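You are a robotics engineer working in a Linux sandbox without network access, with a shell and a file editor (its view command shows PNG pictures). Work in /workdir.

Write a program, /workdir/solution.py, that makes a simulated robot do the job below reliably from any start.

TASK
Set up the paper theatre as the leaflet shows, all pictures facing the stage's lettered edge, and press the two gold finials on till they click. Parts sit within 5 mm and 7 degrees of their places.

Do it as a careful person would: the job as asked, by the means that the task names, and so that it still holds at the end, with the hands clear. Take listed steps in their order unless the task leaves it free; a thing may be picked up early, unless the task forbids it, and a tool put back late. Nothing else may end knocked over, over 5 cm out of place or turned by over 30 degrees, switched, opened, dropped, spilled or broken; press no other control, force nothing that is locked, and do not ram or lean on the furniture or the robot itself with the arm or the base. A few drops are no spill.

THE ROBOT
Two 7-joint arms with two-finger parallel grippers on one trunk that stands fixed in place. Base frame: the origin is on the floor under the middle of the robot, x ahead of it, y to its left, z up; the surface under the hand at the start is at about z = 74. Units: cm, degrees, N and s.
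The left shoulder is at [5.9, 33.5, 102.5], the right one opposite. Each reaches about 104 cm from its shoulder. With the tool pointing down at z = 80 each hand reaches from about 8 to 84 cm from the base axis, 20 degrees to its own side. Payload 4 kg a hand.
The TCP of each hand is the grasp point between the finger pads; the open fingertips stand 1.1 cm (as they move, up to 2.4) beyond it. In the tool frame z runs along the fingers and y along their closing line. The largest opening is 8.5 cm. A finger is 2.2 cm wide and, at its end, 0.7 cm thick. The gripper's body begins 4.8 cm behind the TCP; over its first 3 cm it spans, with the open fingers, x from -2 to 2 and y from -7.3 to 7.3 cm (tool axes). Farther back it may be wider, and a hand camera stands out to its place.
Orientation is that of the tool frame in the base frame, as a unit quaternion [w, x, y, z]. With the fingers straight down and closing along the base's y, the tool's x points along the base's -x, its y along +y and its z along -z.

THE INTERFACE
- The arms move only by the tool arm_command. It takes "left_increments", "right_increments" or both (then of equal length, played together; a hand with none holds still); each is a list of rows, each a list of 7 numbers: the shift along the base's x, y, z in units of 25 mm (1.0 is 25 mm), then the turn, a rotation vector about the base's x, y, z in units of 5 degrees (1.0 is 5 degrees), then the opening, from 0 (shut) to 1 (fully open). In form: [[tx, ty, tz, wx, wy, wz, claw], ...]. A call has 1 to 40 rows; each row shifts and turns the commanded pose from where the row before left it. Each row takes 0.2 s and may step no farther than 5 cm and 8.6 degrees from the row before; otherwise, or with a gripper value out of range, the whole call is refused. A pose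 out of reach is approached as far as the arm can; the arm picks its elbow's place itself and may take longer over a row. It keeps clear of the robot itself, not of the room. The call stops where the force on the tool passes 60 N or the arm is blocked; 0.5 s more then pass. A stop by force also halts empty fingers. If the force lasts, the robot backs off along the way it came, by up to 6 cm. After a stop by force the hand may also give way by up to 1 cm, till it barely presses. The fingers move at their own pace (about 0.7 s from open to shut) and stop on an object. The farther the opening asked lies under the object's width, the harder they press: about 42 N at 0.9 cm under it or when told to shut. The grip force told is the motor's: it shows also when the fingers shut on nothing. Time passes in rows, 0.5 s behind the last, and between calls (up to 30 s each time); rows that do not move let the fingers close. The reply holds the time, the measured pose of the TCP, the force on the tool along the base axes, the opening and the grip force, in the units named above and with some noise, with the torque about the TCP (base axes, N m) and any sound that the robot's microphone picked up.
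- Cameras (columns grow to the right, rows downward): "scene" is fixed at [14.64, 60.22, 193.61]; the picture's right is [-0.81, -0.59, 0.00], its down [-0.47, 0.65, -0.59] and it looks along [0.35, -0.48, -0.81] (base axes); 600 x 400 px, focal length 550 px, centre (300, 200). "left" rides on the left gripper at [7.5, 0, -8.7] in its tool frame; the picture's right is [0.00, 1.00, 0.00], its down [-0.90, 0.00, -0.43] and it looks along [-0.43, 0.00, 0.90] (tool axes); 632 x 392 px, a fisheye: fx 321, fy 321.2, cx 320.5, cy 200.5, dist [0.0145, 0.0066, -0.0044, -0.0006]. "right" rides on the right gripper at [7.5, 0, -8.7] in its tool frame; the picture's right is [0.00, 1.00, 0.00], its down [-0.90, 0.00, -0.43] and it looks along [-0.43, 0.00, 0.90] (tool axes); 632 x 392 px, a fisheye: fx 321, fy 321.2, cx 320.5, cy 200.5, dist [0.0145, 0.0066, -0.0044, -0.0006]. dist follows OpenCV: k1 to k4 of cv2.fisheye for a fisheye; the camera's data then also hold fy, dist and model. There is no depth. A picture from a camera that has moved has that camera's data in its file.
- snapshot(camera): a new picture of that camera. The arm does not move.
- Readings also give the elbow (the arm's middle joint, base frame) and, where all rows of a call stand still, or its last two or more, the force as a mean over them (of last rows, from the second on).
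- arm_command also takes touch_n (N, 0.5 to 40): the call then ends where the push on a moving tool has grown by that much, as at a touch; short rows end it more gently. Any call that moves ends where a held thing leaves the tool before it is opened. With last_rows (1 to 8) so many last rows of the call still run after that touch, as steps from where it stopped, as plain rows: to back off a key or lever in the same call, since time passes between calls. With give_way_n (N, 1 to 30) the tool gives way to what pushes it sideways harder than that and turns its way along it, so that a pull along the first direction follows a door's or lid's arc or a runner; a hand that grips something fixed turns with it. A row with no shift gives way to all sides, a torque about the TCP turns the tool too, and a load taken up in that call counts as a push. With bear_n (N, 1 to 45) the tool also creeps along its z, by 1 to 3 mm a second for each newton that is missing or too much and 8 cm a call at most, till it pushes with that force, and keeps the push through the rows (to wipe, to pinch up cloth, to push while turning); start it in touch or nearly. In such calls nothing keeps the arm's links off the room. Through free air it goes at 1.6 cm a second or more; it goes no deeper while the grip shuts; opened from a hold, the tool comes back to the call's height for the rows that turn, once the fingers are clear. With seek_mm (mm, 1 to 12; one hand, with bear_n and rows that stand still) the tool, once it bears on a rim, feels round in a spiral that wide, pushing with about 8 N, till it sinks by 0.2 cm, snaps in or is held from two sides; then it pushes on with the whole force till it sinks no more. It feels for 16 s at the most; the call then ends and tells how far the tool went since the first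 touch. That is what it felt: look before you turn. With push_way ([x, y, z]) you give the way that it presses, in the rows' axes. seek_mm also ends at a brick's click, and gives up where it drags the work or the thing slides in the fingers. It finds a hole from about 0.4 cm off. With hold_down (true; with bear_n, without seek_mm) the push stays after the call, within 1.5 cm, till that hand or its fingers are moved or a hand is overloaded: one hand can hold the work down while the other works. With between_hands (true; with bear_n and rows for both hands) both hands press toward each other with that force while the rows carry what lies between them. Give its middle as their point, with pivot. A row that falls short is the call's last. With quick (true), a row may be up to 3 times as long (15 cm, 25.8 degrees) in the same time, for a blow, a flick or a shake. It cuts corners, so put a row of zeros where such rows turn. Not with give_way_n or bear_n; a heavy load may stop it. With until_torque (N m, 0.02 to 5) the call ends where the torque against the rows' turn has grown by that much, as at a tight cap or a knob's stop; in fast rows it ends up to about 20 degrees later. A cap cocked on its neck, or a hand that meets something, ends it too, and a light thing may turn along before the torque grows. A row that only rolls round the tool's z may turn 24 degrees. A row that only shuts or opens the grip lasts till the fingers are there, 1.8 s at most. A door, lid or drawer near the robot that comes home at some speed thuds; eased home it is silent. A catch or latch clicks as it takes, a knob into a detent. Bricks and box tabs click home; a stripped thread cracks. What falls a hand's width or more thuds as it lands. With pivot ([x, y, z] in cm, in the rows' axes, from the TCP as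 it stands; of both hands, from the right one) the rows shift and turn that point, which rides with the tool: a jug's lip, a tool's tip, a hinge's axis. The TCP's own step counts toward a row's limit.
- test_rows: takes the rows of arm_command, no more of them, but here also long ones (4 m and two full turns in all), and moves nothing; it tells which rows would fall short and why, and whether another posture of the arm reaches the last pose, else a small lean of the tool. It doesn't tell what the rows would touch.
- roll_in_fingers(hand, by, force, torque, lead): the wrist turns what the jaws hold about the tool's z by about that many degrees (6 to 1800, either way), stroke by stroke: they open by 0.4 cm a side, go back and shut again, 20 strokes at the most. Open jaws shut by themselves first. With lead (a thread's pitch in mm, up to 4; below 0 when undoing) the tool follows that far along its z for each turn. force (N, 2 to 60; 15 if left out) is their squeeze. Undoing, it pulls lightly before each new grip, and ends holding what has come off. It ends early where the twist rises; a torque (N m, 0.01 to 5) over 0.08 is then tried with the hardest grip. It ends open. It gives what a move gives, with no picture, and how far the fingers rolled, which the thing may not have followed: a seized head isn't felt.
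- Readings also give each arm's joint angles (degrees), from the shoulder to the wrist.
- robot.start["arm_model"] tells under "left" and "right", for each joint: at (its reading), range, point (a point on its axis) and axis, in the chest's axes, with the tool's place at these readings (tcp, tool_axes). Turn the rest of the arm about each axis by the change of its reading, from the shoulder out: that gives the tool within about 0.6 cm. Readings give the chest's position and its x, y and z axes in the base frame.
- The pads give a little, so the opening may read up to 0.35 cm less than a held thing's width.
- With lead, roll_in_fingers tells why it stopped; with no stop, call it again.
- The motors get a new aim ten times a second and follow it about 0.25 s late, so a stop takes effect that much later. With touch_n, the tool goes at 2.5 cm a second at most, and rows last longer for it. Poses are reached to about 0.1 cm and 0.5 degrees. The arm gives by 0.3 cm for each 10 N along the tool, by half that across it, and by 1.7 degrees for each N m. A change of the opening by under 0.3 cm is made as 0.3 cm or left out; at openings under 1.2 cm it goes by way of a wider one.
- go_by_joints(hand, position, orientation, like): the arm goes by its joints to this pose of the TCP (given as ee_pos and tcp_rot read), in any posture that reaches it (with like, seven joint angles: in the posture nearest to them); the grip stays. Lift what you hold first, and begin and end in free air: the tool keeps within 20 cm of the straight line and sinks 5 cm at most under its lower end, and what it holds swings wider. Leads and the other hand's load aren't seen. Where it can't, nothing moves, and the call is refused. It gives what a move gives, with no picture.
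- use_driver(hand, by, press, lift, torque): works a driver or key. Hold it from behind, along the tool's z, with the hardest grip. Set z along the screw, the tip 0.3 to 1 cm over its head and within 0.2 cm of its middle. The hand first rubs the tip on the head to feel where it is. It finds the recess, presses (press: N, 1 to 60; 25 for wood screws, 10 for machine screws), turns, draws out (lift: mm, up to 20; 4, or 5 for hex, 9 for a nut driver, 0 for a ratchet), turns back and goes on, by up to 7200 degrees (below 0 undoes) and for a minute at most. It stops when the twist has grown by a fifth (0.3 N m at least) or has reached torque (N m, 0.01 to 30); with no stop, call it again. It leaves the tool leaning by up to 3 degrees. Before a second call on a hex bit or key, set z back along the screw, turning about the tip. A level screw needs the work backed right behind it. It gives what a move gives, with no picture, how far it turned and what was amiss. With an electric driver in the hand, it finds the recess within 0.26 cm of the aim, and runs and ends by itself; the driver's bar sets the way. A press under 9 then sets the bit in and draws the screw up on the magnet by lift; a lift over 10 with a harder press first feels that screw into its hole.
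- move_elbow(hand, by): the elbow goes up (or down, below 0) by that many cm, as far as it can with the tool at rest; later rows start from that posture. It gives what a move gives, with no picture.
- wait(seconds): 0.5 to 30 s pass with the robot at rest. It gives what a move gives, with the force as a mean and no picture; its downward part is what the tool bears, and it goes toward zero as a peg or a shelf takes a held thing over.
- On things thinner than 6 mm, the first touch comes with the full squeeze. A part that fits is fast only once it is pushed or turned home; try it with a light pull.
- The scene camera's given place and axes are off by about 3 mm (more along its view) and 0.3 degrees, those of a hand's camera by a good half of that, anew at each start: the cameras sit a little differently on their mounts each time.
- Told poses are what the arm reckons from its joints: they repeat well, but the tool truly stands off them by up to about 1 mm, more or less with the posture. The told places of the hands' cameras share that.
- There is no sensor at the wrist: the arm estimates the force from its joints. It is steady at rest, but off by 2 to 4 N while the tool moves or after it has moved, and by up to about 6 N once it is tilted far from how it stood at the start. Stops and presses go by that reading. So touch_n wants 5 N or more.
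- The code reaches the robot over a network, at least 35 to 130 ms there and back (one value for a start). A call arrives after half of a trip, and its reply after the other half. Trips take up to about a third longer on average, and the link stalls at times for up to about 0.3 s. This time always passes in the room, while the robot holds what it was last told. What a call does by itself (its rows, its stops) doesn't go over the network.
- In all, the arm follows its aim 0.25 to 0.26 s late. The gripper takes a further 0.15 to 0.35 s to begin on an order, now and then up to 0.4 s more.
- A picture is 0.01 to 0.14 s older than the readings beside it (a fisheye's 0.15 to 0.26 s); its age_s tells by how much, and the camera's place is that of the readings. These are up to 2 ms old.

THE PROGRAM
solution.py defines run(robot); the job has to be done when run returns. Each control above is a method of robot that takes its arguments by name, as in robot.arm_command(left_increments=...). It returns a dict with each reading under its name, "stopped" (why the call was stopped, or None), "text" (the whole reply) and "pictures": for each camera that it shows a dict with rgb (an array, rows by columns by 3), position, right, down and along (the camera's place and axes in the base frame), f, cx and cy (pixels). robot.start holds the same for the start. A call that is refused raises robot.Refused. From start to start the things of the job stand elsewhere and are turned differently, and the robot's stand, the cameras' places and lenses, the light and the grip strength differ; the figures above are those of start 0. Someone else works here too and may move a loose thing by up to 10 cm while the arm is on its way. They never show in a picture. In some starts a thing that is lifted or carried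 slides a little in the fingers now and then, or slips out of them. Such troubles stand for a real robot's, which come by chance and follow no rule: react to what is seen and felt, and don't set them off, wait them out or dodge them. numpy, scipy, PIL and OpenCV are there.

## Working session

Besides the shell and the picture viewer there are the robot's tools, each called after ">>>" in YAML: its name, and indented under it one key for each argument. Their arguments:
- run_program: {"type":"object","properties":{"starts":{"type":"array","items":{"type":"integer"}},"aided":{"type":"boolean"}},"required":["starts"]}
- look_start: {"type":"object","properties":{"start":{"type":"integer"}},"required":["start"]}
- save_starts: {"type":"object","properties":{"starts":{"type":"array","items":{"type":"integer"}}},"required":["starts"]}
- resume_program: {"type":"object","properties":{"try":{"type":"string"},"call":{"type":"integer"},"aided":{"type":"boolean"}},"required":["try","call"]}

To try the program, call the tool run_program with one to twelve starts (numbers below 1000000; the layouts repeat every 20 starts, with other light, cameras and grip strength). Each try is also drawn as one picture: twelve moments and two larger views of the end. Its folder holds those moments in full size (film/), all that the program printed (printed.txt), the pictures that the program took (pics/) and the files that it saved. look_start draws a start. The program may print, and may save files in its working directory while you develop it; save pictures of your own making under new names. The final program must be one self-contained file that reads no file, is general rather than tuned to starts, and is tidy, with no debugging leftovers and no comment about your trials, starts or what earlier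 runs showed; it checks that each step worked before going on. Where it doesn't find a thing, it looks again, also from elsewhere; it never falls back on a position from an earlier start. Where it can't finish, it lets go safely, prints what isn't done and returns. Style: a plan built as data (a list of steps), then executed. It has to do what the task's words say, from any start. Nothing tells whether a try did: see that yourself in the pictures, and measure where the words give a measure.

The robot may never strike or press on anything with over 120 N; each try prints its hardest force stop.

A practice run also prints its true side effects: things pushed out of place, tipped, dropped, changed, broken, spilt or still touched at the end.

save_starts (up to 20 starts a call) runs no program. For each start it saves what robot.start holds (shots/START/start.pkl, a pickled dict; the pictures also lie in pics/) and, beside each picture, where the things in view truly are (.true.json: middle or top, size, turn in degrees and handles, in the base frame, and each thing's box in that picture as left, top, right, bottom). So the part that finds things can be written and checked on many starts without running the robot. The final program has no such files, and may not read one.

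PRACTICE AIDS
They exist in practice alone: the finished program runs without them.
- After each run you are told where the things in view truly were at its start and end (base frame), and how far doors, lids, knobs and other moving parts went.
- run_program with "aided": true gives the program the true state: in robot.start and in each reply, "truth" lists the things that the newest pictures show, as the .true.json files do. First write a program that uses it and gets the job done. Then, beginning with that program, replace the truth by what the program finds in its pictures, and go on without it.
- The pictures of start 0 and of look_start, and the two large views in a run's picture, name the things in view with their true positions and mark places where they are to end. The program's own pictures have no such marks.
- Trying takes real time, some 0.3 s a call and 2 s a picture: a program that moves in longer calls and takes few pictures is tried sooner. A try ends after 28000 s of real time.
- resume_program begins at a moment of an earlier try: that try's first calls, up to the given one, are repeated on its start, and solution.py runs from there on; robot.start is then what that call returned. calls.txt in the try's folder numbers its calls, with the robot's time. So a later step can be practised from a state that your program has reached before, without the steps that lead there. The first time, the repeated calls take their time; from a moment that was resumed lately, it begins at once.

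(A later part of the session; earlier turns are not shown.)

```bash
cd /workdir && cat src/c_vision.py
```

```text
# ---------------------------------------------------------------- pictures and edge fitting

def tones(rgb):
    """Brightness, red against green and yellow against blue, on a log scale: a shadow changes only the first."""
    red, green, blue = np.moveaxis(np.log(np.asarray(rgb, np.float32) + 14), -1, 0)
    return np.stack([(red + green + blue) / 3, 2.2 * (red - green), 1.8 * ((red + green) / 2 - blue)], -1)


def sample(image, pixels):
    pixels = np.asarray(pixels, np.float32)
    flat = pixels.reshape(-1, 2)
    padded = np.zeros((-(-len(flat) // 1024) * 1024, 2), np.float32)
    padded[:len(flat)] = flat
    values = cv2.remap(image, padded.reshape(-1, 1024, 2), None, cv2.INTER_LINEAR, borderMode=cv2.BORDER_REPLICATE)
    return values.reshape(len(padded), -1)[:len(flat)].reshape(*pixels.shape[:-1], -1)


def told_pose(picture):
    return pose_from_axes(picture["position"], [picture["right"], picture["down"], picture["along"]])


class Camera:
    """A lens at a pose, and what is known to stand in its way."""

    def __init__(self, lens, pose, screens):
        self.lens, self.pose, self.screens = lens, pose, screens

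    @property
    def eye(self):
        return self.pose[:3, 3]

    def _bend(self, angle):
        k, square = self.lens["dist"], angle * angle
        return angle * (1 + square * (k[0] + square * (k[1] + square * (k[2] + square * k[3]))))

    def project(self, points, pose=None):
        local = apply(inverse(self.pose if pose is None else pose), points)
        radius = norm(local[..., :2]) + 1e-9
        angle = np.minimum(np.arctan2(radius, local[..., 2]), 1.5)
        spread = self._bend(angle) if "dist" in self.lens else np.tan(angle)
        focal = self.lens["f"], self.lens.get("fy", self.lens["f"])
        return local[..., :2] * (spread / radius)[..., None] * focal + (self.lens["cx"], self.lens["cy"])

    def rays(self, pixels):
        focal = self.lens["f"], self.lens.get("fy", self.lens["f"])
        flat = (np.asarray(pixels, float) - (self.lens["cx"], self.lens["cy"])) / focal
        spread = norm(flat)
        angle = np.arctan(spread)
        if "dist" in self.lens:
            for _ in range(6):
                angle = angle + spread - self._bend(angle)
        local = np.concatenate([unit(flat) * np.sin(angle)[..., None], np.cos(angle)[..., None]], -1)
        return local @ self.pose[:3, :3].T

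    def on_level(self, pixels, height):
        rays = self.rays(pixels)
        return self.eye + rays * ((height - self.eye[2]) / np.minimum(rays[..., 2], -1e-3))[..., None]

    def frames(self, pixels, margin=5):
        size = np.array(self.lens["rgb"].shape[1::-1])
        inside = ((pixels > margin) & (pixels < size - 1 - margin)).all(-1)
        return inside & (norm(pixels - (self.lens["cx"], self.lens["cy"])) < 345)

    def sees(self, points, screens=None):
        hidden = (self.screens if screens is None else self.screens + screens).hide(self.eye, points)
        return self.frames(self.project(points)) & ~hidden


class View(Camera):
    """One picture. The mount is how far the camera truly sits off its told pose."""

    def __init__(self, picture, mount, screens):
        self.told = told_pose(picture)
        super().__init__(picture, self.told @ nudge(mount), screens)
        self.rgb = cv2.GaussianBlur(picture["rgb"].astype(np.float32), (0, 0), 0.7)
        self.tones = tones(self.rgb).astype(np.float32)


class Edges(namedtuple("Edges", "points along outward step trust")):
    """Samples of a thing's edges in its own frame.

    step is the change of tones from inside to outside (zeros where only a change of any kind is expected);
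    trust tells how far the change of brightness counts.
    """

    @classmethod
    def of(cls, points, along, outward, step=(0, 0, 0), trust=1.0):
        points = np.asarray(points, float).reshape(-1, 3)
        fill = np.ones((len(points), 1))
        return cls(points, fill * along, fill * outward, fill * step, fill[:, 0] * trust)

    @classmethod
    def line(cls, start, end, outward, step, trust=1.0, spacing=0.5):
        start, end = np.array(start, float), np.array(end, float)
        count = max(1, int(round(norm(end - start) / spacing)))
        share = (np.arange(count)[:, None] + 0.5) / count
        return cls.of(start + share * (end - start), unit(end - start), outward, step, trust)

    @classmethod
    def ring(cls, middle, radius, step, trust=1.0, count=16):
        angle = np.arange(count) * 2 * np.pi / count
        outward = np.stack([np.cos(angle), np.sin(angle), 0 * angle], 1)
        return cls.of(middle + radius * outward, np.cross(UP, outward), outward, step, trust)

    @classmethod
    def joined(cls, sets):
        return cls(*(np.concatenate(column) for column in zip(*sets)))

    def only(self, chosen):
        return Edges(*(column[chosen] for column in self))

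    def moved(self, pose):
        rotation = pose[:3, :3].T
        return Edges(apply(pose, self.points), self.along @ rotation, self.outward @ rotation, self.step, self.trust)


def in_picture(view, edges):
    """Where edges (in the base frame) lie in the picture, with the outward normal there."""
    pixels = view.project(edges.points)
    along = unit(view.project(edges.points + 0.02 * edges.along) - pixels)
    normals = along[:, ::-1] * (1, -1)
    outward = view.project(edges.points + 0.02 * edges.outward) - pixels
    return pixels, normals * np.where((normals * outward).sum(1) < 0, -1, 1)[:, None]


def agreement(change, step, trust):
    """From -1 to 1: how well seen changes of tones agree with the expected steps."""
    weight = np.stack([trust, np.ones_like(trust), np.ones_like(trust)], -1)
    change, step = change * weight, unit(step * weight)
    size = norm(change)
    return np.where(norm(step) > 0.5, (change * step).sum(-1), 0.8 * size) / np.sqrt(size ** 2 + 0.1 ** 2)


Marks = namedtuple("Marks", "view points pixels normals weights expected")


def mark_edges(view, edges, pose, span, screens=None):
    """Searches the picture across each edge sample, span cm to either side."""
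    world = edges.moved(pose)
    seen = view.sees(world.points, screens)
    edges, world = edges.only(seen), world.only(seen)
    if not seen.any():
        return Marks(view, np.zeros((0, 3)), np.zeros((0, 2)), np.zeros((0, 2)), np.zeros(0), 0)
    pixels, normals = in_picture(view, world)
    reach = np.clip(span * view.lens["f"] / norm(world.points - view.eye), 1.6, 24)
    offsets = np.arange(-np.ceil(reach.max()) - 2, np.ceil(reach.max()) + 2.1, 0.5)
    lines = pixels[:, None] + offsets[None, :, None] * normals[:, None]
    sideways = (normals[:, ::-1] * (1, -1))[:, None]
    rgb = sum(sample(view.rgb, lines + side * sideways) for side in (-1.2, 0, 1.2)) / 3
    tone = tones(rgb)
    change, offsets = tone[:, 4:] - tone[:, :-4], offsets[2:-2]
    fits = agreement(change, edges.step[:, None], edges.trust[:, None])
    merit = fits * np.abs(fits) * norm(change) ** 0.5 * np.exp(-0.5 * (offsets / reach[:, None]) ** 2)
    best = np.clip(np.where(np.abs(offsets) <= reach[:, None], merit, -9).argmax(1), 2, len(offsets) - 3)
    rows = np.arange(len(best))
    slope = rgb[:, 3:-1] - rgb[:, 1:-3]
    slope = (slope * unit(rgb[rows, best + 4] - rgb[rows, best])[:, None]).sum(-1)
    for _ in range(2):
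        climb = np.stack([slope[rows, best + i] for i in (-1, 0, 1)]).argmax(0) - 1
        best = np.clip(best + climb, 1, len(offsets) - 2)
    before, peak, after = (slope[rows, best + i] for i in (-1, 0, 1))
    bend = np.minimum(before - 2 * peak + after, -1e-6)
    found = offsets[best] + 0.5 * np.clip(0.5 * (before - after) / bend, -0.6, 0.6)
    weights = fits[rows, best]
    good = (weights > 0.35) & (peak >= before) & (peak >= after) & (np.abs(found) <= reach + 0.5)
    return Marks(view, edges.points[good], (pixels + found[:, None] * normals)[good], normals[good],
                 weights[good], len(rows))


def misses(marks, pose, camera=None):
    """How many pixels each marked edge lies off the thing at this pose."""
    return ((marks.view.project(apply(pose, marks.points), camera) - marks.pixels) * marks.normals).sum(1)


def softened(residuals, scale):
    """Residuals shrunk so that least squares on them all but ignores the outliers."""
    return residuals * scale / np.sqrt(scale ** 2 + residuals ** 2)


Fit = namedtuple("Fit", "pose share count spread")


def fit_pose(edges_of, pose, views, leeway, spans=(0.5, 0.25, 0.1), screens=None):
    """Refines a pose till the thing's edges lie on those in the pictures.

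    edges_of gives the edges seen from an eye in the thing's frame. leeway is how far the pose may be off
    in each of its six freedoms (0: not at all). The fit tells the share and count of the edge samples
    that were met, and how uncertain each freedom stays.
    """
    leeway = np.array(leeway, float)
    free = leeway > 0
    values, spread, first = np.zeros(free.sum()), leeway.copy(), pose

    def pose_at(values):
        six = np.zeros(6)
        six[free] = values * leeway[free]
        return first @ nudge(six)

    for span in spans:
        marks = [mark_edges(view, edges_of(apply(inverse(pose), view.eye)), pose, span, screens) for view in views]
        if sum(len(mark.points) for mark in marks) < 4:
            return Fit(pose, 0.0, 0, leeway)
        scales = [max(0.7, 0.4 * span * mark.view.lens["f"] / norm(mark.view.eye - pose[:3, 3])) for mark in marks]

        def residuals(values):
            trial = pose_at(values)
            return np.concatenate([softened(misses(mark, trial), scale) * mark.weights
                                   for mark, scale in zip(marks, scales)] + [values])

        result = least_squares(residuals, values, method="lm", max_nfev=25 * (1 + len(values)), xtol=1e-4, ftol=1e-5)
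        values, pose = result.x, pose_at(result.x)
        spread[free] = np.sqrt(np.diag(np.linalg.inv(result.jac.T @ result.jac + np.eye(len(values))))) * leeway[free]
    count = sum(int((np.abs(misses(mark, pose)) < 1.1).sum()) for mark in marks)
    return Fit(pose, count / max(1, sum(mark.expected for mark in marks)), count, spread)


def fit_mount(edges_of, pose, views, mount):
    """Finds how a hand's camera sits from its views of one level thing; gives the mount and the thing's pose."""
    leeway = np.concatenate([(2, 2, 5), (0.2, 0.2, 0.25, 0.2, 0.2, 0.2), np.full(3 * len(views), 0.02)])
    values, first = np.concatenate([np.zeros(3), mount, np.zeros(3 * len(views))]) / leeway, pose

    def unpack(values):
        values = values * leeway
        cameras = [shift(*wobble) @ view.told @ nudge(values[3:9]) for view, wobble in zip(views, values[9:].reshape(-1, 3))]
        return first @ placed(values[0], values[1], 0, values[2]), values[3:9], cameras

    for span in (0.5, 0.25, 0.1):
        marks = [mark_edges(view, edges_of(apply(inverse(pose), view.eye)), pose, span) for view in views]

        def residuals(values):
            trial, _, cameras = unpack(values)
            return np.concatenate([softened(misses(mark, trial, camera), max(0.8, 6 * span)) * mark.weights
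                                   for mark, camera in zip(marks, cameras)] + [values])

        values = least_squares(residuals, values, method="lm", xtol=1e-4, ftol=1e-5).x
        pose, mount, cameras = unpack(values)
        for view, camera in zip(views, cameras):
            view.pose = camera
    met = sum(int((np.abs(misses(mark, pose)) < 1.1).sum()) for mark in marks)
    return mount, Fit(pose, met / max(1, sum(mark.expected for mark in marks)), met, None)


def match_poses(edges_of, poses, views, blur=0.0, screens=None, most=120):
    """A score for each of many like poses: how well the edges agree with the pictures, blurred by so many cm."""
    poses = np.asarray(poses)
    middle = poses[len(poses) // 2]
    total, count = np.zeros(len(poses)), np.zeros(len(poses))
    for view in views:
        edges = edges_of(apply(inverse(middle), view.eye))
        edges = edges.only(view.sees(apply(middle, edges.points), screens))
        if not len(edges.points):
            continue
        edges = edges.only(slice(None, None, -(-len(edges.points) // most)))
        width = max(1.2, blur * view.lens["f"] / norm(middle[:3, 3] - view.eye))
        image = cv2.GaussianBlur(view.tones, (0, 0), 0.6 * width) if width > 1.2 else view.tones
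        points = edges.points @ poses[:, :3, :3].transpose(0, 2, 1) + poses[:, None, :3, 3]
        pixels = view.project(points)
        normals = width * in_picture(view, edges.moved(middle))[1]
        change = sample(image, pixels + normals) - sample(image, pixels - normals)
        total += (agreement(change, edges.step, edges.trust) * view.frames(pixels)).sum(1)
        count += len(edges.points)
    return total / np.maximum(count, 1)


def sweep_level(views, edges, height, area, yaws, keep=6):
    """The likeliest poses of a level outline at this height, anywhere in the area (x0, x1, y0, y1)."""
    cell, rim = 0.5, 21.0
    xs, ys = np.arange(area[0] - rim, area[1] + rim, cell), np.arange(area[2] - rim, area[3] + rim, cell)
    ground = np.stack([*np.meshgrid(xs, ys), np.full((len(ys), len(xs)), height)], -1)
    weight = np.array([edges.trust[0], 1, 1], np.float32)
    step = unit(edges.step[0] * weight)
    field, cover = np.zeros((len(ys), len(xs), 2), np.float32), np.zeros((len(ys), len(xs), 1), np.float32)
    for view in views:
        seen = view.sees(ground.reshape(-1, 3)).reshape(ground.shape[:2]).astype(np.uint8)
        seen = cv2.erode(seen, np.ones((3, 3), np.uint8))[..., None]
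        flat = cv2.GaussianBlur(sample(cv2.GaussianBlur(view.tones, (0, 0), 1.5), view.project(ground)), (0, 0), 0.8)
        slopes = np.stack(np.gradient(flat * weight, axis=(1, 0)), 2) * 2
        field += seen * (slopes @ step) / np.sqrt((slopes ** 2).sum((2, 3)) + 0.06 ** 2)[..., None]
        cover += seen
    field /= np.maximum(cover, 1)
    size, found = int(2 * rim / cell) + 1, []
    for yaw in yaws:
        turned = edges.moved(turn(2, yaw))
        stamp = np.zeros((size, size, 2), np.float32)
        cells = np.round(turned.points[:, :2] / cell).astype(int) + size // 2
        stamp[cells[:, 1], cells[:, 0]] = turned.outward[:, :2]
        scores = cv2.matchTemplate(field, stamp, cv2.TM_CCORR)
        for _ in range(3):
            _, score, _, (i, j) = cv2.minMaxLoc(scores)
            found.append((score, area[0] + i * cell, area[2] + j * cell, yaw))
            cv2.circle(scores, (i, j), 8, -1e9, -1)
    best = []
    for _, x, y, yaw in sorted(found, reverse=True):
        if all(np.hypot(x - other[0], y - other[1]) > 3 or abs(wrap(2 * (yaw - other[2]))) > 24 for other in best):
            best.append((x, y, yaw))
    return [placed(x, y, height, yaw) for x, y, yaw in best[:keep]]
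```

```bash
cd /workdir && cat src/d_parts.py
```

```text
# ---------------------------------------------------------------- the kit

TABLE_Z = 74.0
TAB = 1.2                       # how deep a tab or a post's foot sits in a board
STAGE_SIZE, BOARD_SIZE = (29.0, 20.5, 3.0), (26.0, 30.0, 1.6)
POST_RADIUS, PEG_RADIUS, POST_SHOULDER, POST_HEIGHT, POST_DEPTH = 0.7, 0.4, 16.8, 19.0, 2.2
POST_X, POST_Y = 12.5, -7.85    # the post holes in the stage, along its lettered edge
BAR = (13.8, 1.0, 1.0)          # half length, half width and thickness of the arch's bar
BAND = (15.63, 16.03)           # the gold band round a post
TIP_RADIUS, CHAMFER = 0.225, 0.25
BALL_RADIUS, BALL_HEIGHT = 1.09, 1.5
COLLAR_RADIUS, NECK_RADIUS, COLLAR_HEIGHT, SOCKET_RADIUS = 0.85, 0.75, 0.7, 0.42

CREAM, WHITE, GRASS, LEAF = (205, 195, 170), (200, 198, 188), (95, 135, 55), (65, 120, 60)
RED, BROWN, YELLOW, PINK = (175, 58, 46), (115, 75, 45), (205, 170, 35), (200, 85, 140)
PURPLE, FIR, SKY, SAND = (100, 50, 125), (45, 100, 80), (110, 145, 170), (205, 178, 125)
ANY, BRIGHTER, DARKER, FROM_RED, FROM_GOLD = (0, 0, 0), (1, 0, 0), (-1, 0, 0), (0.3, -1, -0.35), (0, -0.35, -1)


def oval(x, z, across, up, angle=0.0, arc=360):
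    steps = np.radians(np.linspace(0, arc, 33))[:32 if arc == 360 else 33]
    flat = np.stack([across * np.cos(steps), up * np.sin(steps)], 1)
    return flat @ turn(2, angle)[:2, :2].T + (x, z)


def dome(x, z, across, up):
    return oval(x, z, across, up, arc=180)


def panel(x0, x1, z0, z1):
    return np.array([(x0, z0), (x1, z0), (x1, z1), (x0, z1)], float)


def gable(half, z0, z1):
    return np.array([(-half, z0), (half, z0), (0, z1)], float)


def petals(colour, z, count, radius, length, width):
    angles = 90 + np.arange(count) * 360 / count
    return [(colour, oval(radius * np.cos(np.radians(a)), z + radius * np.sin(np.radians(a)), length, width, a))
            for a in angles]


TUFT = [(GRASS, dome(0, 1.3, 2.2, 0.9))]
STALK = TUFT + [(LEAF, panel(-0.27, 0.27, 2.2, 5.0))] + [(LEAF, oval(1.12 * s, 3.2, 1.27, 0.5, 33 * s)) for s in (-1, 1)]

# What each cut-out shows, back to front, and the point (x, z) of it that fingers take.
PICTURES = {
    "backdrop": [(SKY, np.concatenate([[(-10.85, 1.3), (10.85, 1.3)], dome(0, 13.1, 10.85, 3.1)])),
                 ((110, 140, 65), dome(-4.3, 1.3, 6.3, 4.0)), (GRASS, dome(4.8, 1.3, 5.8, 3.0)),
                 (YELLOW, oval(0, 13.1, 1.5, 1.5)), (WHITE, oval(-6.2, 13.35, 2.4, 0.8)),
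                 (WHITE, oval(-6.6, 13.95, 1.2, 0.8)), (WHITE, oval(6.0, 13.5, 2.4, 0.8)),
                 (WHITE, oval(5.6, 14.1, 1.2, 0.8))],
    "apple tree": TUFT + [(BROWN, panel(-0.6, 0.6, 2.2, 6.0)), ((95, 150, 70), oval(0, 8.95, 2.9, 3.45))]
                  + [(RED, oval(x, z, 0.42, 0.42)) for x, z in ((0, 8.7), (-1.4, 7.9), (1, 7.1), (1.6, 9.5), (-0.8, 10.5))],
    "cottage": [((190, 115, 50), panel(-2.6, 2.6, 1.3, 6.6)), ((130, 65, 45), gable(2.95, 6.55, 9.95)),
                ((55, 90, 125), panel(-0.65, 0.65, 1.3, 3.95)), ((200, 190, 130), panel(-1.9, -0.7, 4.55, 6.0)),
                ((200, 190, 130), panel(0.7, 1.9, 4.55, 6.0)), ((200, 190, 130), oval(0, 7.8, 0.5, 0.5))],
    "fir tree": TUFT + [(BROWN, panel(-0.52, 0.52, 2.15, 2.8)), (FIR, gable(2.85, 2.75, 7.6)),
                        (FIR, gable(2.35, 5.35, 10.1)), (FIR, gable(1.7, 7.95, 12.5))],
    "pink flower": STALK + petals(PINK, 6.35, 5, 1.35, 1.08, 0.85) + [(YELLOW, oval(0, 6.35, 0.55, 0.55))],
    "tulip": STALK + [(PURPLE, oval(0.72 * s, 6.4, 1.1, 1.85, -10 * s)) for s in (-1, 1)]
             + [(PURPLE, oval(0, 6.55, 1.0, 2.0))],
    "sunflower": STALK + petals(YELLOW, 6.35, 10, 1.5, 0.93, 0.52) + [(BROWN, oval(0, 6.35, 0.92, 0.92))],
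    "snail": [(SAND, dome(0, 1.3, 2.7, 1.0)), ((150, 100, 55), oval(-0.4, 3.45, 1.8, 1.85)),
              (SAND, oval(2.1, 2.7, 0.62, 1.25, -12))],
    "toadstool": [(GRASS, dome(0, 1.3, 2.15, 0.62)), (CREAM, panel(-0.72, 0.72, 1.9, 2.9)), (RED, dome(0, 2.88, 2.62, 2.5))]
                 + [(WHITE, oval(x, z, 0.3, 0.3)) for x, z in ((-1.4, 3.7), (1.4, 3.7), (0, 4.5), (-0.1, 3.4))],
    "arch": [(RED, dome(0, 1.25, 9.9, 3.35)), ((215, 195, 145), oval(0, 2.8, 4.4, 1.05))],
}
HANDLES = {"backdrop": (0, 13.6), "apple tree": (0, 9.6), "cottage": (0, 7.0), "fir tree": (0, 9.3),
           "pink flower": (0, 6.4), "tulip": (0, 6.5), "sunflower": (0, 6.4), "snail": (-0.3, 3.4),
           "toadstool": (0, 3.3), "arch": (0, 2.7)}

# Where the kit's two boards carry their parts: (x, y, z, yaw) on each board's top.
BOARDS = {
    "scenery board": {"backdrop": (0, 11, -TAB), "cottage": (6.5, 3, -TAB), "fir tree": (-4.5, 3, -TAB),
                      "sunflower": (-3, -4, -TAB), "tulip": (7.5, -4, -TAB), "toadstool": (4, -11, -TAB)},
    "arch board": {"apple tree": (-8.5, 9, -TAB), "pink flower": (-8.5, 0.5, -TAB), "snail": (-8.5, -8, -TAB),
                   "first post": (0.5, 3.5, -TAB), "second post": (0.5, 10.5, -TAB), "arch": (8.3, 0, 1.2, -90)},
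}
RAILS = Boxes.spanning((5.8, 10.8, -8.5, -7.5, 0, 1.2), (5.8, 10.8, 7.5, 8.5, 0, 1.2))

# The stage's slots, (x, y) on its top with the lettered edge toward -y, as the leaflet fills them.
SLOTS = {"backdrop": (0, 8.15), "apple tree": (-7.2, 4.35), "cottage": (0, 4.35), "fir tree": (7.2, 4.35),
         "pink flower": (-6.8, -0.05), "tulip": (0, -0.05), "sunflower": (6.8, -0.05),
         "snail": (-4.2, -4.65), "toadstool": (4.2, -4.65)}
POSTS, FINIALS = ("first post", "second post"), ("first finial", "second finial")
PLACES = {name: shift(x, y, -TAB) for name, (x, y) in SLOTS.items()}
PLACES["arch"] = shift(0, POST_Y, POST_SHOULDER - POST_DEPTH)
for post, finial, side in zip(POSTS, FINIALS, (1, -1)):
    PLACES[post] = shift(side * POST_X, POST_Y, -POST_DEPTH)
    PLACES[finial] = raised(PLACES[post], POST_SHOULDER + BAR[2] + BALL_HEIGHT)


def tab_half(name):
    return 8.0 if name == "backdrop" else 1.5


def slab_edges(size, to_table, eye):
    """The rim of a slab's top: against its own darker side where that shows, else against the table."""
    sides = []
    for outward in np.array([(1, 0, 0), (0, 1, 0), (-1, 0, 0), (0, -1, 0)], float):
        middle, along = outward * size / 2, np.cross(UP, outward) * size / 2
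        shown = (eye - middle) @ outward / norm(eye - middle) * size[2] > 0.12
        sides.append(Edges.line(middle - along, middle + along, outward,
                                DARKER if shown else to_table, 1.0 if shown else 0.4, spacing=0.7))
    return Edges.joined(sides)


def slot_edges(x, y, half):
    return Edges.joined([Edges.line((x - half + 0.2, y + 0.19 * s, -0.08), (x + half - 0.2, y + 0.19 * s, -0.08),
                                    (0, s, 0), BRIGHTER, spacing=0.7 if half > 2 else 0.35) for s in (-1, 1)]
                        + [Edges.of([(x + half * s, y, -0.08)] * 2, (0, 1, 0), (s, 0, 0), BRIGHTER) for s in (-1, 1)])


STAGE_HOLLOWS = Edges.joined([slot_edges(x, y, tab_half(name) + 0.05) for name, (x, y) in SLOTS.items()]
                             + [Edges.ring((s * POST_X, POST_Y, -0.08), 0.75, BRIGHTER) for s in (-1, 1)])
WOOD_TO_TABLE, GREY_TO_TABLE = (-0.3, -0.45, -0.5), (-0.2, -0.25, 0.0)


def cylinder_edges(radius, z0, z1, eye, step, trust=1.0, spacing=0.3, taper=0.0):
    """The two sides of an upright cylinder, thinner by taper at its top, as the eye sees them."""
    toward = unit(eye * (1, 1, 0))
    back = np.clip((radius - taper * (eye[2] - z0) / (z1 - z0)) / max(norm(eye[:2]), 1e-3), -0.9, 0.9)
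    sides = [back * toward + s * np.sqrt(1 - back ** 2) * np.cross(UP, toward) for s in (-1, 1)]
    return Edges.joined([Edges.line(radius * side + z0 * UP, (radius - taper) * side + z1 * UP, side, step, trust, spacing)
                         for side in sides])


def arc_edges(z, radius, toward, outward, step, trust=1.0):
    """The part of a ring round the z axis that lies toward a point."""
    ring = Edges.ring(z * UP, radius, step, trust, 24)
    return ring._replace(outward=0 * ring.outward + outward).only(ring.outward @ unit(toward * (1, 1, 0)) > 0.45)


def ball_edges(middle, radius, eye, step, trust=1.0, count=28):
    """The outline of a ball as the eye sees it."""
    toward = unit(eye - middle)
    back = radius / norm(eye - middle)
    first = unit(np.cross(toward, (0.6, 0.8, 0.01)))
    angle = np.arange(count)[:, None] * 2 * np.pi / count
    around = np.cos(angle) * first + np.sin(angle) * np.cross(toward, first)
    outward = back * toward + np.sqrt(1 - back ** 2) * around
    return Edges.of(middle + radius * outward, np.cross(toward, around), around, step, trust)


class Thing:
    """Something on the table: its look (edges), its bulk (boxes, points) and where it was last seen (pose)."""

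    def __init__(self, name, boxes, points):
        self.name, self.boxes, self.points = name, boxes, points
        self.base, self.local = None, None

    @property
    def pose(self):
        if self.base is None:
            return self.local
        return None if self.base.pose is None else self.base.pose @ self.local

    def put(self, pose, base=None):
        """Notes where it is; with a base it rides along when that is seen to have moved."""
        self.base, self.local = base, pose if base is None else inverse(base.pose) @ pose


class Leaflet(Thing):
    """An A3 sheet that leans back; its frame lies in the middle of its foot."""

    def __init__(self):
        lean = turn(0, -32)
        super().__init__("leaflet", Boxes.spanning((-21.5, 21.5, -0.5, 12, 0, 30.5)).moved(lean), np.zeros((0, 3)))
        corners = np.array([(-21, 0, 0), (21, 0, 0), (21, 0, 29.7), (-21, 0, 29.7)])
        self.rim = Edges.joined([Edges.line(start, end, np.cross((0, 1, 0), end - start), DARKER, spacing=1.0)
                                 for start, end in zip(corners, np.roll(corners, -1, 0))]).moved(lean)

    def edges(self, eye):
        return self.rim


class Slab(Thing):
    """The stage or a board; its frame lies in the middle of its top."""

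    def __init__(self, name, size, to_table, hollows=None, extras=Boxes()):
        x, y, z = size
        boxes = Boxes.spanning((-x / 2, x / 2, -y / 2, y / 2, -z, 0)) + extras
        super().__init__(name, boxes, boxes.outline(1.5))
        self.size, self.to_table, self.hollows = np.array(size), to_table, hollows
        self.top, self.focus = TABLE_Z + z, np.zeros(3)

    def edges(self, eye):
        rim = slab_edges(self.size, self.to_table, eye)
        return rim if self.hollows is None else Edges.joined([rim, self.hollows])


def grip_at(x, z, beyond, flip, tilt, thickness):
    """The tool's pose in a part's frame with the fingertips so far beyond the point (x, z)."""
    return tool_pose((x, 0, z, flip, tilt, 0)) @ shift(z=beyond - fingertip(thickness))


class CutOut(Thing):
    """A flat picture with a tab; its frame lies in the middle of the tab's lower edge.

    Like every part it offers grips (tool poses in its frame, with their merit), variants (turns of it that
    change nothing or next to nothing, with their cost), its leeway (how far it may stand off its place)
    and the depth to which it goes into that place.
    """

    thickness, depth, leeway, scale = 0.3, TAB, (0.2, 0.1, 0.03, 2.0, 0.3, 0.3), 50

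    def __init__(self, name, extras=Boxes()):
        self.layers, (x, z) = PICTURES[name], HANDLES[name]
        if name in SLOTS:
            self.layers = [(CREAM, panel(-tab_half(name) + 0.1, tab_half(name) - 0.1, 0.1, 1.3))] + self.layers
        self.paint = np.full((18 * self.scale, 24 * self.scale), -1, np.int32)
        for index, (_, shape) in enumerate(self.layers):
            cv2.fillPoly(self.paint, [self._cells(shape)], index)
        filled = cv2.dilate((self.paint >= 0).astype(np.uint8), np.ones((9, 9), np.uint8))
        rim = np.concatenate(cv2.findContours(filled, cv2.RETR_EXTERNAL, cv2.CHAIN_APPROX_NONE)[0])[::20, 0]
        inner = np.argwhere(filled[::self.scale, ::self.scale])[:, ::-1] * self.scale
        flat = np.concatenate([rim, inner]) / self.scale - (12, 1)
        low, high = flat.min(0), flat.max(0)
        super().__init__(name, Boxes.spanning((low[0], high[0], -0.15, 0.15, low[1], high[1])) + extras,
                         np.concatenate([np.insert(flat, 1, 0, 1), extras.outline(0.7)]))
        self.face = Edges.joined([self._layer_edges(index) for index in range(len(self.layers))])
        self.focus = np.array([0, 0, 0.6 * high[1]])
        self.variants = [(shift(z=TAB) @ turn(0, np.clip(lean, -2, 2)) @ shift(z=z - TAB)
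                          @ turn(0, lean - np.clip(lean, -2, 2)) @ shift(z=-z), abs(lean))
                         for lean in (0, -2, 2, -3.5, 3.5, -5, 5, -7, 7)]
        grips = [(grip_at(x, z, beyond, flip, tilt, self.thickness), tilt)
                 for beyond, flip, tilt in product((1.7, 1.1, 0.5, -0.1, -0.7), (0, 180), range(-40, 41, 10))]
        self.grips = [(grip, min(self._covered(grip), 6) / 2 - abs(tilt) / 25) for grip, tilt in grips
                      if self._covered(grip) > 2.3 and self._clears(grip, extras)]

    def _cells(self, flat):
        return np.round((np.asarray(flat) + (12, 1)) * self.scale).astype(np.int32)

    def layer_at(self, flat):
        cells = np.clip(self._cells(flat), 0, np.array(self.paint.shape[::-1]) - 1)
        return self.paint[cells[..., 1], cells[..., 0]]

    def _covered(self, grip):
        """How many square cm of the picture a pad covers."""
        x, z = np.meshgrid(np.arange(-1, 1.1, 0.2), fingertip(self.thickness) - np.arange(0.1, 3.7, 0.2))
        return 0.04 * (self.layer_at(apply(grip, np.stack([x, 0 * x, z], -1))[..., ::2]) >= 0).sum()

    def _clears(self, grip, extras):
        gripper = Gripper.at(self.thickness)
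        return min(gripper.body.distance(apply(inverse(grip), self.points)),
                   extras.distance(apply(grip, gripper.points))) > 0.35

    def _layer_edges(self, index):
        """The edges of one coloured shape where it lies on top and stands out against what is beside it."""
        shape = self.layers[index][1]
        closed = np.concatenate([shape, shape[:1]])
        run = np.concatenate([[0], np.cumsum(norm(np.diff(closed, axis=0)))])
        spots = np.arange(0.13, run[-1], 0.6 if run[-1] > 20 else 0.28)
        flat = np.stack([np.interp(spots, run, closed[:, i]) for i in (0, 1)], 1)
        along = unit(np.diff(closed, axis=0))[np.searchsorted(run, spots) - 1]
        outward = along[:, ::-1] * (1, -1)
        colours = tones([colour for colour, _ in self.layers] + [CREAM])
        step = colours[self.layer_at(flat + 0.1 * outward)] - colours[index]
        keep = (self.layer_at(flat - 0.06 * outward) == index) & (norm(step) > 0.35)
        return Edges.of(np.insert(flat, 1, -0.15, 1), np.insert(along, 1, 0, 1), np.insert(outward, 1, 0, 1),
                        step, 0.8).only(keep)

    def edges(self, eye):
        """The picture's edges, if the eye is far enough in front of it."""
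        return self.face.only(unit(eye - self.face.points)[:, 1] < -0.22)


class Arch(CutOut):
    """A bar with two holes under a flat crest; its frame lies in the middle of the bar's underside."""

    depth, leeway = POST_HEIGHT - POST_SHOULDER, (0.6, 0.6, 0.03, 1.0, 0.1, 2.0)

    def __init__(self):
        x, y, z = BAR
        super().__init__("arch", Boxes.spanning((-x, x, -y, y, 0, z)))
        self.focus, self.variants = np.array([0, 0, z]), [(np.eye(4), 0)]

    def edges(self, eye):
        """The crest's picture, the holes and the bar's outline."""
        x, y, z = BAR
        sets = [super().edges(eye)]
        if unit(eye)[2] > 0.3:
            sets += [Edges.ring((s * POST_X, 0, z), 0.46, (1, 0.3, 0), count=12) for s in (-1, 1)]
        for outward in np.array([(1, 0, 0), (0, 1, 0), (-1, 0, 0), (0, -1, 0)], float):
            middle, along = outward * BAR, np.cross(UP, outward) * BAR
            facing = (eye - middle) @ outward > 0
            level = 0 if facing == (eye[2] > z / 2) else z
            side = Edges.line(middle - along + level * UP, middle + along + level * UP, outward + (2 * level - z) * UP,
                              FROM_RED, 0.4, 0.6 if outward[1] else 0.25)
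            behind_crest = outward[1] and not facing
            sets.append(side.only(np.abs(side.points[:, 0]) > (11 if behind_crest else -1)))
        return Edges.joined(sets)


class Post(Thing):
    """A red rod with a thin peg on top; its frame lies in the middle of its foot."""

    thickness, depth, leeway = 2 * POST_RADIUS, POST_DEPTH, (0.1, 0.1, 0.03, 2.0, 2.0, 0)
    variants = [(turn(2, spin), 0) for spin in range(0, 360, 20)]

    def __init__(self, name):
        rings = [Edges.ring(z * UP, POST_RADIUS if z < POST_SHOULDER else PEG_RADIUS, BRIGHTER, count=6).points
                 for z in np.linspace(0, POST_HEIGHT, 22)]
        super().__init__(name, Boxes.spanning((-0.7, 0.7, -0.7, 0.7, 0, POST_SHOULDER),
                                              (-0.4, 0.4, -0.4, 0.4, POST_SHOULDER, POST_HEIGHT)), np.concatenate(rings))
        self.focus = np.array([0, 0, 12.0])
        self.grips = [(grip_at(0, POST_SHOULDER - 1.9, 1.8, 0, tilt, self.thickness), 3 - abs(tilt) / 25)
                      for tilt in (0, -15, 15, -30, 30)]

    @staticmethod
    def peg(eye):
        """The outline of as much of the peg as stands out of the arch."""
        bevel = POST_HEIGHT - CHAMFER
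        steep = eye[2] - bevel > norm(eye[:2]) * CHAMFER / (PEG_RADIUS - TIP_RADIUS)
        crown = (bevel, PEG_RADIUS) if steep else (POST_HEIGHT, TIP_RADIUS)
        return Edges.joined([cylinder_edges(PEG_RADIUS, POST_SHOULDER + BAR[2] + 0.05, bevel, eye, ANY, spacing=0.1),
                             arc_edges(*crown, -eye if eye[2] > POST_HEIGHT else eye, UP, ANY)])

    def edges(self, eye):
        band = [arc_edges(z, POST_RADIUS, eye, s * UP, (-0.3, 1, -0.3), 0.5) for z, s in zip(BAND, (-1, 1))]
        return Edges.joined([cylinder_edges(POST_RADIUS, 0.3, BAND[0] - 0.2, eye, FROM_RED, 0.5, 0.4), self.peg(eye),
                             arc_edges(0.2, POST_RADIUS, eye, -UP, ANY), *band])


class Finial(Thing):
    """A gold ball on a collar; its frame lies in the ball's middle, with the socket toward -z."""

    thickness, depth, focus = 2 * BALL_RADIUS, POST_HEIGHT - POST_SHOULDER - BAR[2], np.zeros(3)
    leeway = (0.2, 0.2, 0.2, 10.0, 10.0, 0)
    variants = [(turn(2, spin), 0) for spin in range(0, 360, 15)]

    def __init__(self, name):
        rings = [Edges.ring(z * UP, np.sqrt(BALL_RADIUS ** 2 - z ** 2), BRIGHTER, count=10).points
                 for z in (-0.55, 0, 0.55, 0.9, 1.09)]
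        rings.append(Edges.ring(-BALL_HEIGHT * UP, COLLAR_RADIUS, BRIGHTER, count=10).points)
        super().__init__(name, Boxes.spanning((-0.8, 0.8, -0.8, 0.8, -BALL_HEIGHT, 0.8)), np.concatenate(rings))

    @staticmethod
    def ball(eye):
        return ball_edges(np.zeros(3), BALL_RADIUS, eye, FROM_GOLD, 0.0)

    @staticmethod
    def _behind_collar(eye, points):
        rays = unit(points - eye)
        rise = np.where(np.abs(rays[:, 2:]) < 1e-6, 1e-6, rays[:, 2:])
        levels = np.linspace(-BALL_HEIGHT - 0.03, COLLAR_HEIGHT - BALL_HEIGHT, 8)
        return np.any([norm((eye + rays * (z - eye[2]) / rise)[:, :2]) < COLLAR_RADIUS for z in levels], 0)

    def edges(self, eye):
        """The outline of ball and collar against what lies behind them, and the socket's mouth."""
        ball = self.ball(eye)
        ball = ball.only(~self._behind_collar(eye, ball.points) & (ball.points[:, 2] > -0.7))
        mouth = -BALL_HEIGHT * UP
        rim = Edges.ring(mouth, COLLAR_RADIUS, FROM_GOLD, 0.0, 28)
        rim = rim.only((((eye - rim.points) * rim.outward).sum(1) > 0) != (eye[2] < mouth[2]))
        collar = Edges.joined([rim._replace(outward=rim.outward - UP),
                               cylinder_edges(COLLAR_RADIUS, mouth[2], mouth[2] + COLLAR_HEIGHT, eye, FROM_GOLD, 0.0, 0.12,
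                                              COLLAR_RADIUS - NECK_RADIUS)])
        collar = collar.only(norm(np.cross(unit(collar.points - eye), eye)) > BALL_RADIUS + 0.06)
        socket = Edges.ring(mouth + 0.06 * UP, SOCKET_RADIUS, BRIGHTER, count=12)
        return Edges.joined([ball, collar, socket.only(np.full(12, unit(eye - mouth)[2] < -0.5))])
```

```bash
cd /workdir && cat src/e_motion.py
```

```text
# ---------------------------------------------------------------- the scene

# The room that the hands leave to the right wall, the leaflet and the kit till they have been seen.
UNSEEN_WALL = -56.0
UNSEEN_LEAFLET = Boxes.spanning((-34, 34, 0, 20, 0, 31)).moved(placed(80, 0, TABLE_Z, -90) @ turn(0, -32))
UNSEEN_KIT = Boxes.spanning((38, 110, -60, 60, TABLE_Z, TABLE_Z + 21))


def bulk_of(things):
    return sum((thing.boxes.moved(thing.pose) for thing in things), Boxes())


class Scene:
    """The room and the kit, as last seen."""

    def __init__(self):
        self.wall, self.leaflet = UNSEEN_WALL, Leaflet()
        self.stage = Slab("stage", STAGE_SIZE, WOOD_TO_TABLE, STAGE_HOLLOWS)
        self.boards = [Slab(name, BOARD_SIZE, GREY_TO_TABLE, extras=RAILS if "arch" in BOARDS[name] else Boxes())
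                       for name in BOARDS]
        self.slabs = [self.stage, *self.boards]
        self.parts = {part.name: part for part in [*map(CutOut, SLOTS), *map(Post, POSTS), Arch(), *map(Finial, FINIALS)]}
        for part in self.parts.values():
            self.return_to_board(part)

    def return_to_board(self, part):
        """Expects the part where the kit's boards carry it."""
        for board in self.boards:
            if part.name in BOARDS[board.name]:
                part.base, part.local = board, placed(*BOARDS[board.name][part.name])

    def standing(self, *but):
        """The parts whose places are known."""
        return [part for part in self.parts.values() if part.pose is not None and part not in but]

    def riders(self, slab):
        return [part for part in self.parts.values() if part.base is slab]

    def place_of(self, part):
        """Where a part belongs: in the stage, or on the pegs as they were seen to lean."""
        place = self.stage.pose @ PLACES[part.name]
        posts = [self.parts[post] for post, finial in zip(POSTS, FINIALS) if part.name in (finial, "arch")]
        if not posts or any(post.base is not self.stage for post in posts):
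            return place
        pegs = apply(inverse(place), [apply(post.pose, POST_HEIGHT * UP) for post in posts])
        return place @ placed(*pegs.mean(0)[:2], 0, np.degrees((pegs[0, 1] - pegs[-1, 1]) / (2 * POST_X)))

    def ground(self, spots):
        """The height of the table or slab under each of these points."""
        heights = np.full(len(spots), TABLE_Z)
        for slab in self.slabs:
            local = apply(inverse(slab.pose), np.insert(spots[:, :2], 2, slab.top, 1))
            heights[(np.abs(local) < slab.size / 2).all(1)] = slab.top
        return heights

    def furniture(self):
        room = Boxes.spanning((15, 130, -100, 150, TABLE_Z - 10, TABLE_Z), (-50, 130, self.wall - 30, self.wall, 0, 250))
        room += UNSEEN_LEAFLET if self.leaflet.pose is None else bulk_of([self.leaflet])
        return room + (UNSEEN_KIT if any(slab.pose is None for slab in self.slabs) else bulk_of(self.slabs))

    def screens(self, *but):
        """What may hide a thing from a camera."""
        slabs = [slab for slab in self.slabs if slab.pose is not None and slab not in but]
        return bulk_of(self.standing(*but)) + bulk_of(slabs).moved(shift(z=-0.2))


# ---------------------------------------------------------------- planning moves

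STRIDE, SWING = 1.5, 2.7        # spacing of the poses that are checked along a way
TIGHT, ROOMY = 0.2, 1.5         # clearance wanted next to the work and on the way
LEAST_SPARE = 0.5               # how much the arm stays short of its full stretch
FOREARM_ROLL = 11               # degrees a row; beyond that the elbow's way can't be foreseen
LINK_RADIUS = 7.5
KIT_TOP = 98.0


class Arm:
    """One arm: its last readings, the pose it was sent to, its camera, and its load (at 'carried' in the tool's frame)."""

    def __init__(self, hand, start):
        self.hand, self.lens = hand, start["pictures"][hand]
        self.chain = Chain(start["arm_model"][hand], pose_from_axes(start["chest position"], start["chest axes"]))
        self.read(start)
        self.camera, self.mount = inverse(self.tool) @ told_pose(self.lens), np.zeros(6)
        self.sent, self.asked, self.load, self.carried = self.tool, min(self.opening, 8.5), None, None

    def read(self, reply):
        self.tool = pose_of(reply[f"{self.hand}_ee_pos"], reply[f"{self.hand}_tcp_rot"])
        self.joints = np.radians(reply[f"{self.hand}_joint angles"])
        self.opening, self.force = reply[f"{self.hand}_opening"], np.array(reply[f"{self.hand}_wrist_force"])

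    def bulk(self, but=None):
        boxes = Gripper.at(self.opening).boxes
        return (boxes if self.load in (None, but) else boxes + self.load.boxes.moved(self.carried)).moved(self.tool)

    def load_points(self):
        return None if self.load is None else apply(self.carried, self.load.points)


class Obstacles:
    """What one arm, its hand and its load must keep clear of."""

    def __init__(self, scene, other, but=()):
        parts = scene.standing(*but)
        slabs = [slab for slab in scene.slabs if slab.pose is not None]
        self.points = np.concatenate([apply(other.tool, Gripper.at(other.opening).points)]
                                     + [apply(thing.pose, thing.points) for thing in parts + slabs])
        self.solids = scene.furniture() + other.bulk()
        self.all = self.solids + bulk_of(parts)
        self.links = along_links(other.chain.forward(other.joints)[1])

    def clearance(self, tool, opening, load=None):
        gripper = Gripper.at(opening)
        near = apply(inverse(tool), self.points)
        near = near[(np.abs(near - (3, 0, -15)) < (10.5, 9.5, 21)).all(1)]
        least = min(2.0, gripper.boxes.distance(near), self.solids.distance(apply(tool, gripper.points)))
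        return least if load is None else min(least, self.all.distance(apply(tool, load)))

    def link_room(self, places):
        links = along_links(places)
        return min(self.all.distance(links), norm(links[:, None] - self.links).min() - LINK_RADIUS) - LINK_RADIUS


def ways(start, goal, upright):
    """Corners of ways between two aims, ever higher and nearer to the robot; upright ones travel with the tool plumb."""
    if not upright:
        yield [start, goal]
    low, tried = min(start[2], goal[2]), set()
    detours = product((1.5, 4, 7, 10, 13, 16, 20, 24, 29, 35), (0, 8, 16, 28))
    for rise, back in sorted(detours, key=lambda detour: 2 * detour[0] + 1.5 * detour[1]):
        up, over = start.copy(), goal.copy()
        up[2], over[2] = max(start[2], min(low + rise, 118)), max(goal[2], min(low + rise, 118))
        if (up[2], over[2], back) not in tried:
            tried.add((up[2], over[2], back))
            near = [(aim - (np.clip(aim[0] - 38, 0, back), 0, 0, 0, 0, 0)) * (1, 1, 1, 1, not upright, not upright)
                    for aim in (up, over)]
            yield [start, up, *near, over, goal]


def clear_poses(chain, corners, clearance, tight):
    """Poses for the rows along these corners, closer together in narrow places; None if something is in the way."""
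    aims, ends = [corners[0]], set()
    for start, end in zip(corners, corners[1:]):
        count = int(np.ceil(max(norm((end - start)[:3]) / STRIDE, norm((end - start)[3:]) / SWING) - 1e-6))
        aims += list(np.linspace(start, end, count + 1)[1:])
        ends.add(len(aims) - 1)
    poses, rooms = {}, {}
    for index in sorted(range(1, len(aims)), key=lambda index: -(index & -index)):
        pose = chain.drawn_in(tool_pose(aims[index]), LEAST_SPARE)
        away = min(0.3 * norm(pose[:2, 3] - end[:2]) + 0.04 * norm(aims[index][3:] - end[3:]) + least
                   for end, least in ((corners[0], tight), (corners[-1], TIGHT)))
        poses[index], rooms[index] = pose, clearance(pose)
        if rooms[index] < min(ROOMY, away):
            return None
    chosen, last = [], 0
    for index in range(1, len(aims)):
        if index in ends or rooms[index] < ROOMY or index - last >= 3:
            chosen += [poses[index]] * (2 if index in ends else 1)
            last = index
    return chosen


def plan_route(chain, obstacles, start, joints, goal, opening, load=None, end_room=8):
    """A free way between two tool poses that leaves the joints end_room degrees: (its poses, those joints), or None."""
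    def clearance(pose):
        return obstacles.clearance(pose, opening, load)

    def joints_after(poses):
        reached = joints
        for pose in poses:
            before, (reached, places) = reached, chain.follow(reached, pose)
            if reached is None or chain.room(reached) < joint_room or obstacles.link_room(places) < link_room:
                return None
            if np.degrees(abs(reached[4] - before[4])) > FOREARM_ROLL:
                return None
        return reached if chain.room(reached) >= end_room else None

    if chain.spare(goal) < LEAST_SPARE or clearance(goal) < TIGHT:
        return None
    tight = min(TIGHT, clearance(start) - 0.05)
    joint_room = min(5.0, chain.room(joints) - 1)
    link_room = min(0.0, obstacles.link_room(chain.forward(joints)[1]) - 0.5)
    first, last = aim_of(start), aim_of(goal)
    nearest = wrap(last[3] - first[3])
    tilted = max(abs(first[4]), abs(last[4])) > 25
    for spin, upright in product((nearest, nearest - np.copysign(360, nearest)), (False, True) if tilted else (False,)):
        last[3], misfits = first[3] + spin, 0
        if abs(np.degrees(joints[6]) + chain.roll_sense * spin) > 260:
            continue
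        for corners in ways(first, last, upright):
            poses = clear_poses(chain, corners, clearance, tight)
            if poses is not None:
                reached, misfits = joints_after(poses), misfits + 1
                if reached is not None:
                    return poses, reached
                if misfits >= 3:
                    break
    return None


# ---------------------------------------------------------------- the robot

RESTS = {"left": tool_pose((40, 40, 105, 60, 0, 0)), "right": tool_pose((39, -36, 105, -60, 0, 0))}


class Rig:
    """The robot's arms and cameras, and the scene as they have seen it."""

    def __init__(self, robot):
        self.robot, self.scene = robot, Scene()
        self.arms = {hand: Arm(hand, robot.start) for hand in HANDS}

    def other(self, arm):
        return self.arms[OTHER[arm.hand]]

    def obstacles(self, arm, *but):
        return Obstacles(self.scene, self.other(arm), but)

    def view(self, picture, mount=np.zeros(6)):
        return View(picture, mount, sum((arm.bulk(arm.load) for arm in self.arms.values()), Boxes()))

    def snapshot(self, arm):
        return self.view(self.robot.snapshot(camera=arm.hand)["pictures"][arm.hand], arm.mount)

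    def command(self, arm, moves, **options):
        """Plays moves (a shift and a rotation vector each). Only a call that feels its way may end early."""
        steps = []
        for move in np.array(moves, float).reshape(-1, 6):
            count = int(np.ceil(max(norm(move[:3]) / 4.9, norm(move[3:]) / 8.5, 1)))
            steps += [move / count] * count
        for first in range(0, len(steps), 40):
            rows = [[*(step / (2.5, 2.5, 2.5, 5, 5, 5)).tolist(), float(arm.asked / 8.5)] for step in steps[first:first + 40]]
            try:
                reply = self.robot.arm_command(**{f"{arm.hand}_increments": rows}, **options)
            except self.robot.Refused as refusal:
                raise Trouble(f"a move was refused: {refusal}")
            for step in steps[first:first + 40]:
                arm.sent = shift(*arm.sent[:3, 3] + step[:3]) @ nudge((0, 0, 0, *step[3:])) @ shift(*-arm.sent[:3, 3]) @ arm.sent
            for each in self.arms.values():
                each.read(reply)
            if reply["stopped"] or "bear_n" in options or gap(arm.sent, arm.tool)[0] > 1.5:
                arm.sent = arm.tool
            if arm.load is not None and arm.opening < 0.5 * arm.load.thickness:
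                lost, arm.load = arm.load, None
                raise Trouble(f"the {lost.name} slipped out of the fingers")
            if reply["stopped"]:
                if not options:
                    raise Trouble(reply["stopped"])
                break
        return reply

    def drive(self, arm, poses, still=0, **options):
        """Moves through tool poses."""
        moves = [[*(after[:3, 3] - before[:3, 3]), *rotvec(after @ inverse(before))]
                 for before, after in zip([arm.sent, *poses], poses)]
        return self.command(arm, moves + [np.zeros(6)] * still, **options)

    def slide(self, arm, offset, stride=1.0, **options):
        """Moves straight, by so many cm a row."""
        count = max(1, int(np.ceil(norm(offset) / stride)))
        return self.command(arm, [[*(np.array(offset) / count), 0, 0, 0]] * count, **options)

    def bear_down(self, arm, force, rows=8, **options):
        return self.command(arm, np.zeros((rows, 6)), bear_n=force, push_way=[0, 0, -1], **options)

    def set_opening(self, arm, opening):
        if abs(opening - arm.asked) > 0.05:
            arm.asked = opening
            self.command(arm, np.zeros(6))

    def route(self, arm, goal):
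        return plan_route(arm.chain, self.obstacles(arm), arm.tool, arm.joints, goal, arm.opening, arm.load_points())

    def follow(self, arm, poses, feel=0.0):
        """Moves along a route; over its last so many cm it stops at a touch."""
        far = [index + 1 for index, pose in enumerate(poses) if gap(pose, poses[-1])[0] >= feel]
        split = far[-1] if far else 0
        if split:
            self.drive(arm, poses[:split], still=0 if feel else 1)
        if poses[split:] and self.drive(arm, poses[split:], touch_n=12)["stopped"]:
            raise Trouble(f"the {arm.hand} hand touched something on its way")
        if poses and gap(poses[-1], arm.tool)[0] > 1.5:
            raise Trouble(f"the {arm.hand} arm fell short")

    def go(self, arm, *goals, feel=0.0):
        """Goes to the first of these poses to which there is a free way."""
        for goal in goals:
            route = self.route(arm, goal)
            if route is not None:
                self.follow(arm, route[0], feel)
                return goal
        raise Trouble(f"the {arm.hand} hand has no free way")

    def raise_elbow(self, arm):
        """The elbow drifts outward over many moves; this brings it back up, away from the wall."""
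        if arm.chain.sag(arm.joints) > 3 and abs(np.degrees(arm.joints[6])) > 120:
            self.rest(arm)
        sag = arm.chain.sag(arm.joints)
        if sag > 3:
            arm.read(self.robot.move_elbow(hand=arm.hand, by=float(sag - 0.7)))

    def back_off(self, arm):
        """Draws the hand straight up till it and its load are above the kit."""
        rise = KIT_TOP - arm.bulk().outline()[:, 2].min()
        if rise > 1 and self.obstacles(arm).clearance(arm.tool, arm.opening, arm.load_points()) < 2:
            self.drive(arm, [arm.chain.drawn_in(raised(arm.tool, height), LEAST_SPARE)
                             for height in np.linspace(0, min(rise, 12), 9)[1:]], touch_n=20)

    def rest(self, arm):
        """Takes the hand out of the other's way."""
        if gap(arm.tool, RESTS[arm.hand])[0] > 2:
            self.go(arm, RESTS[arm.hand])
```

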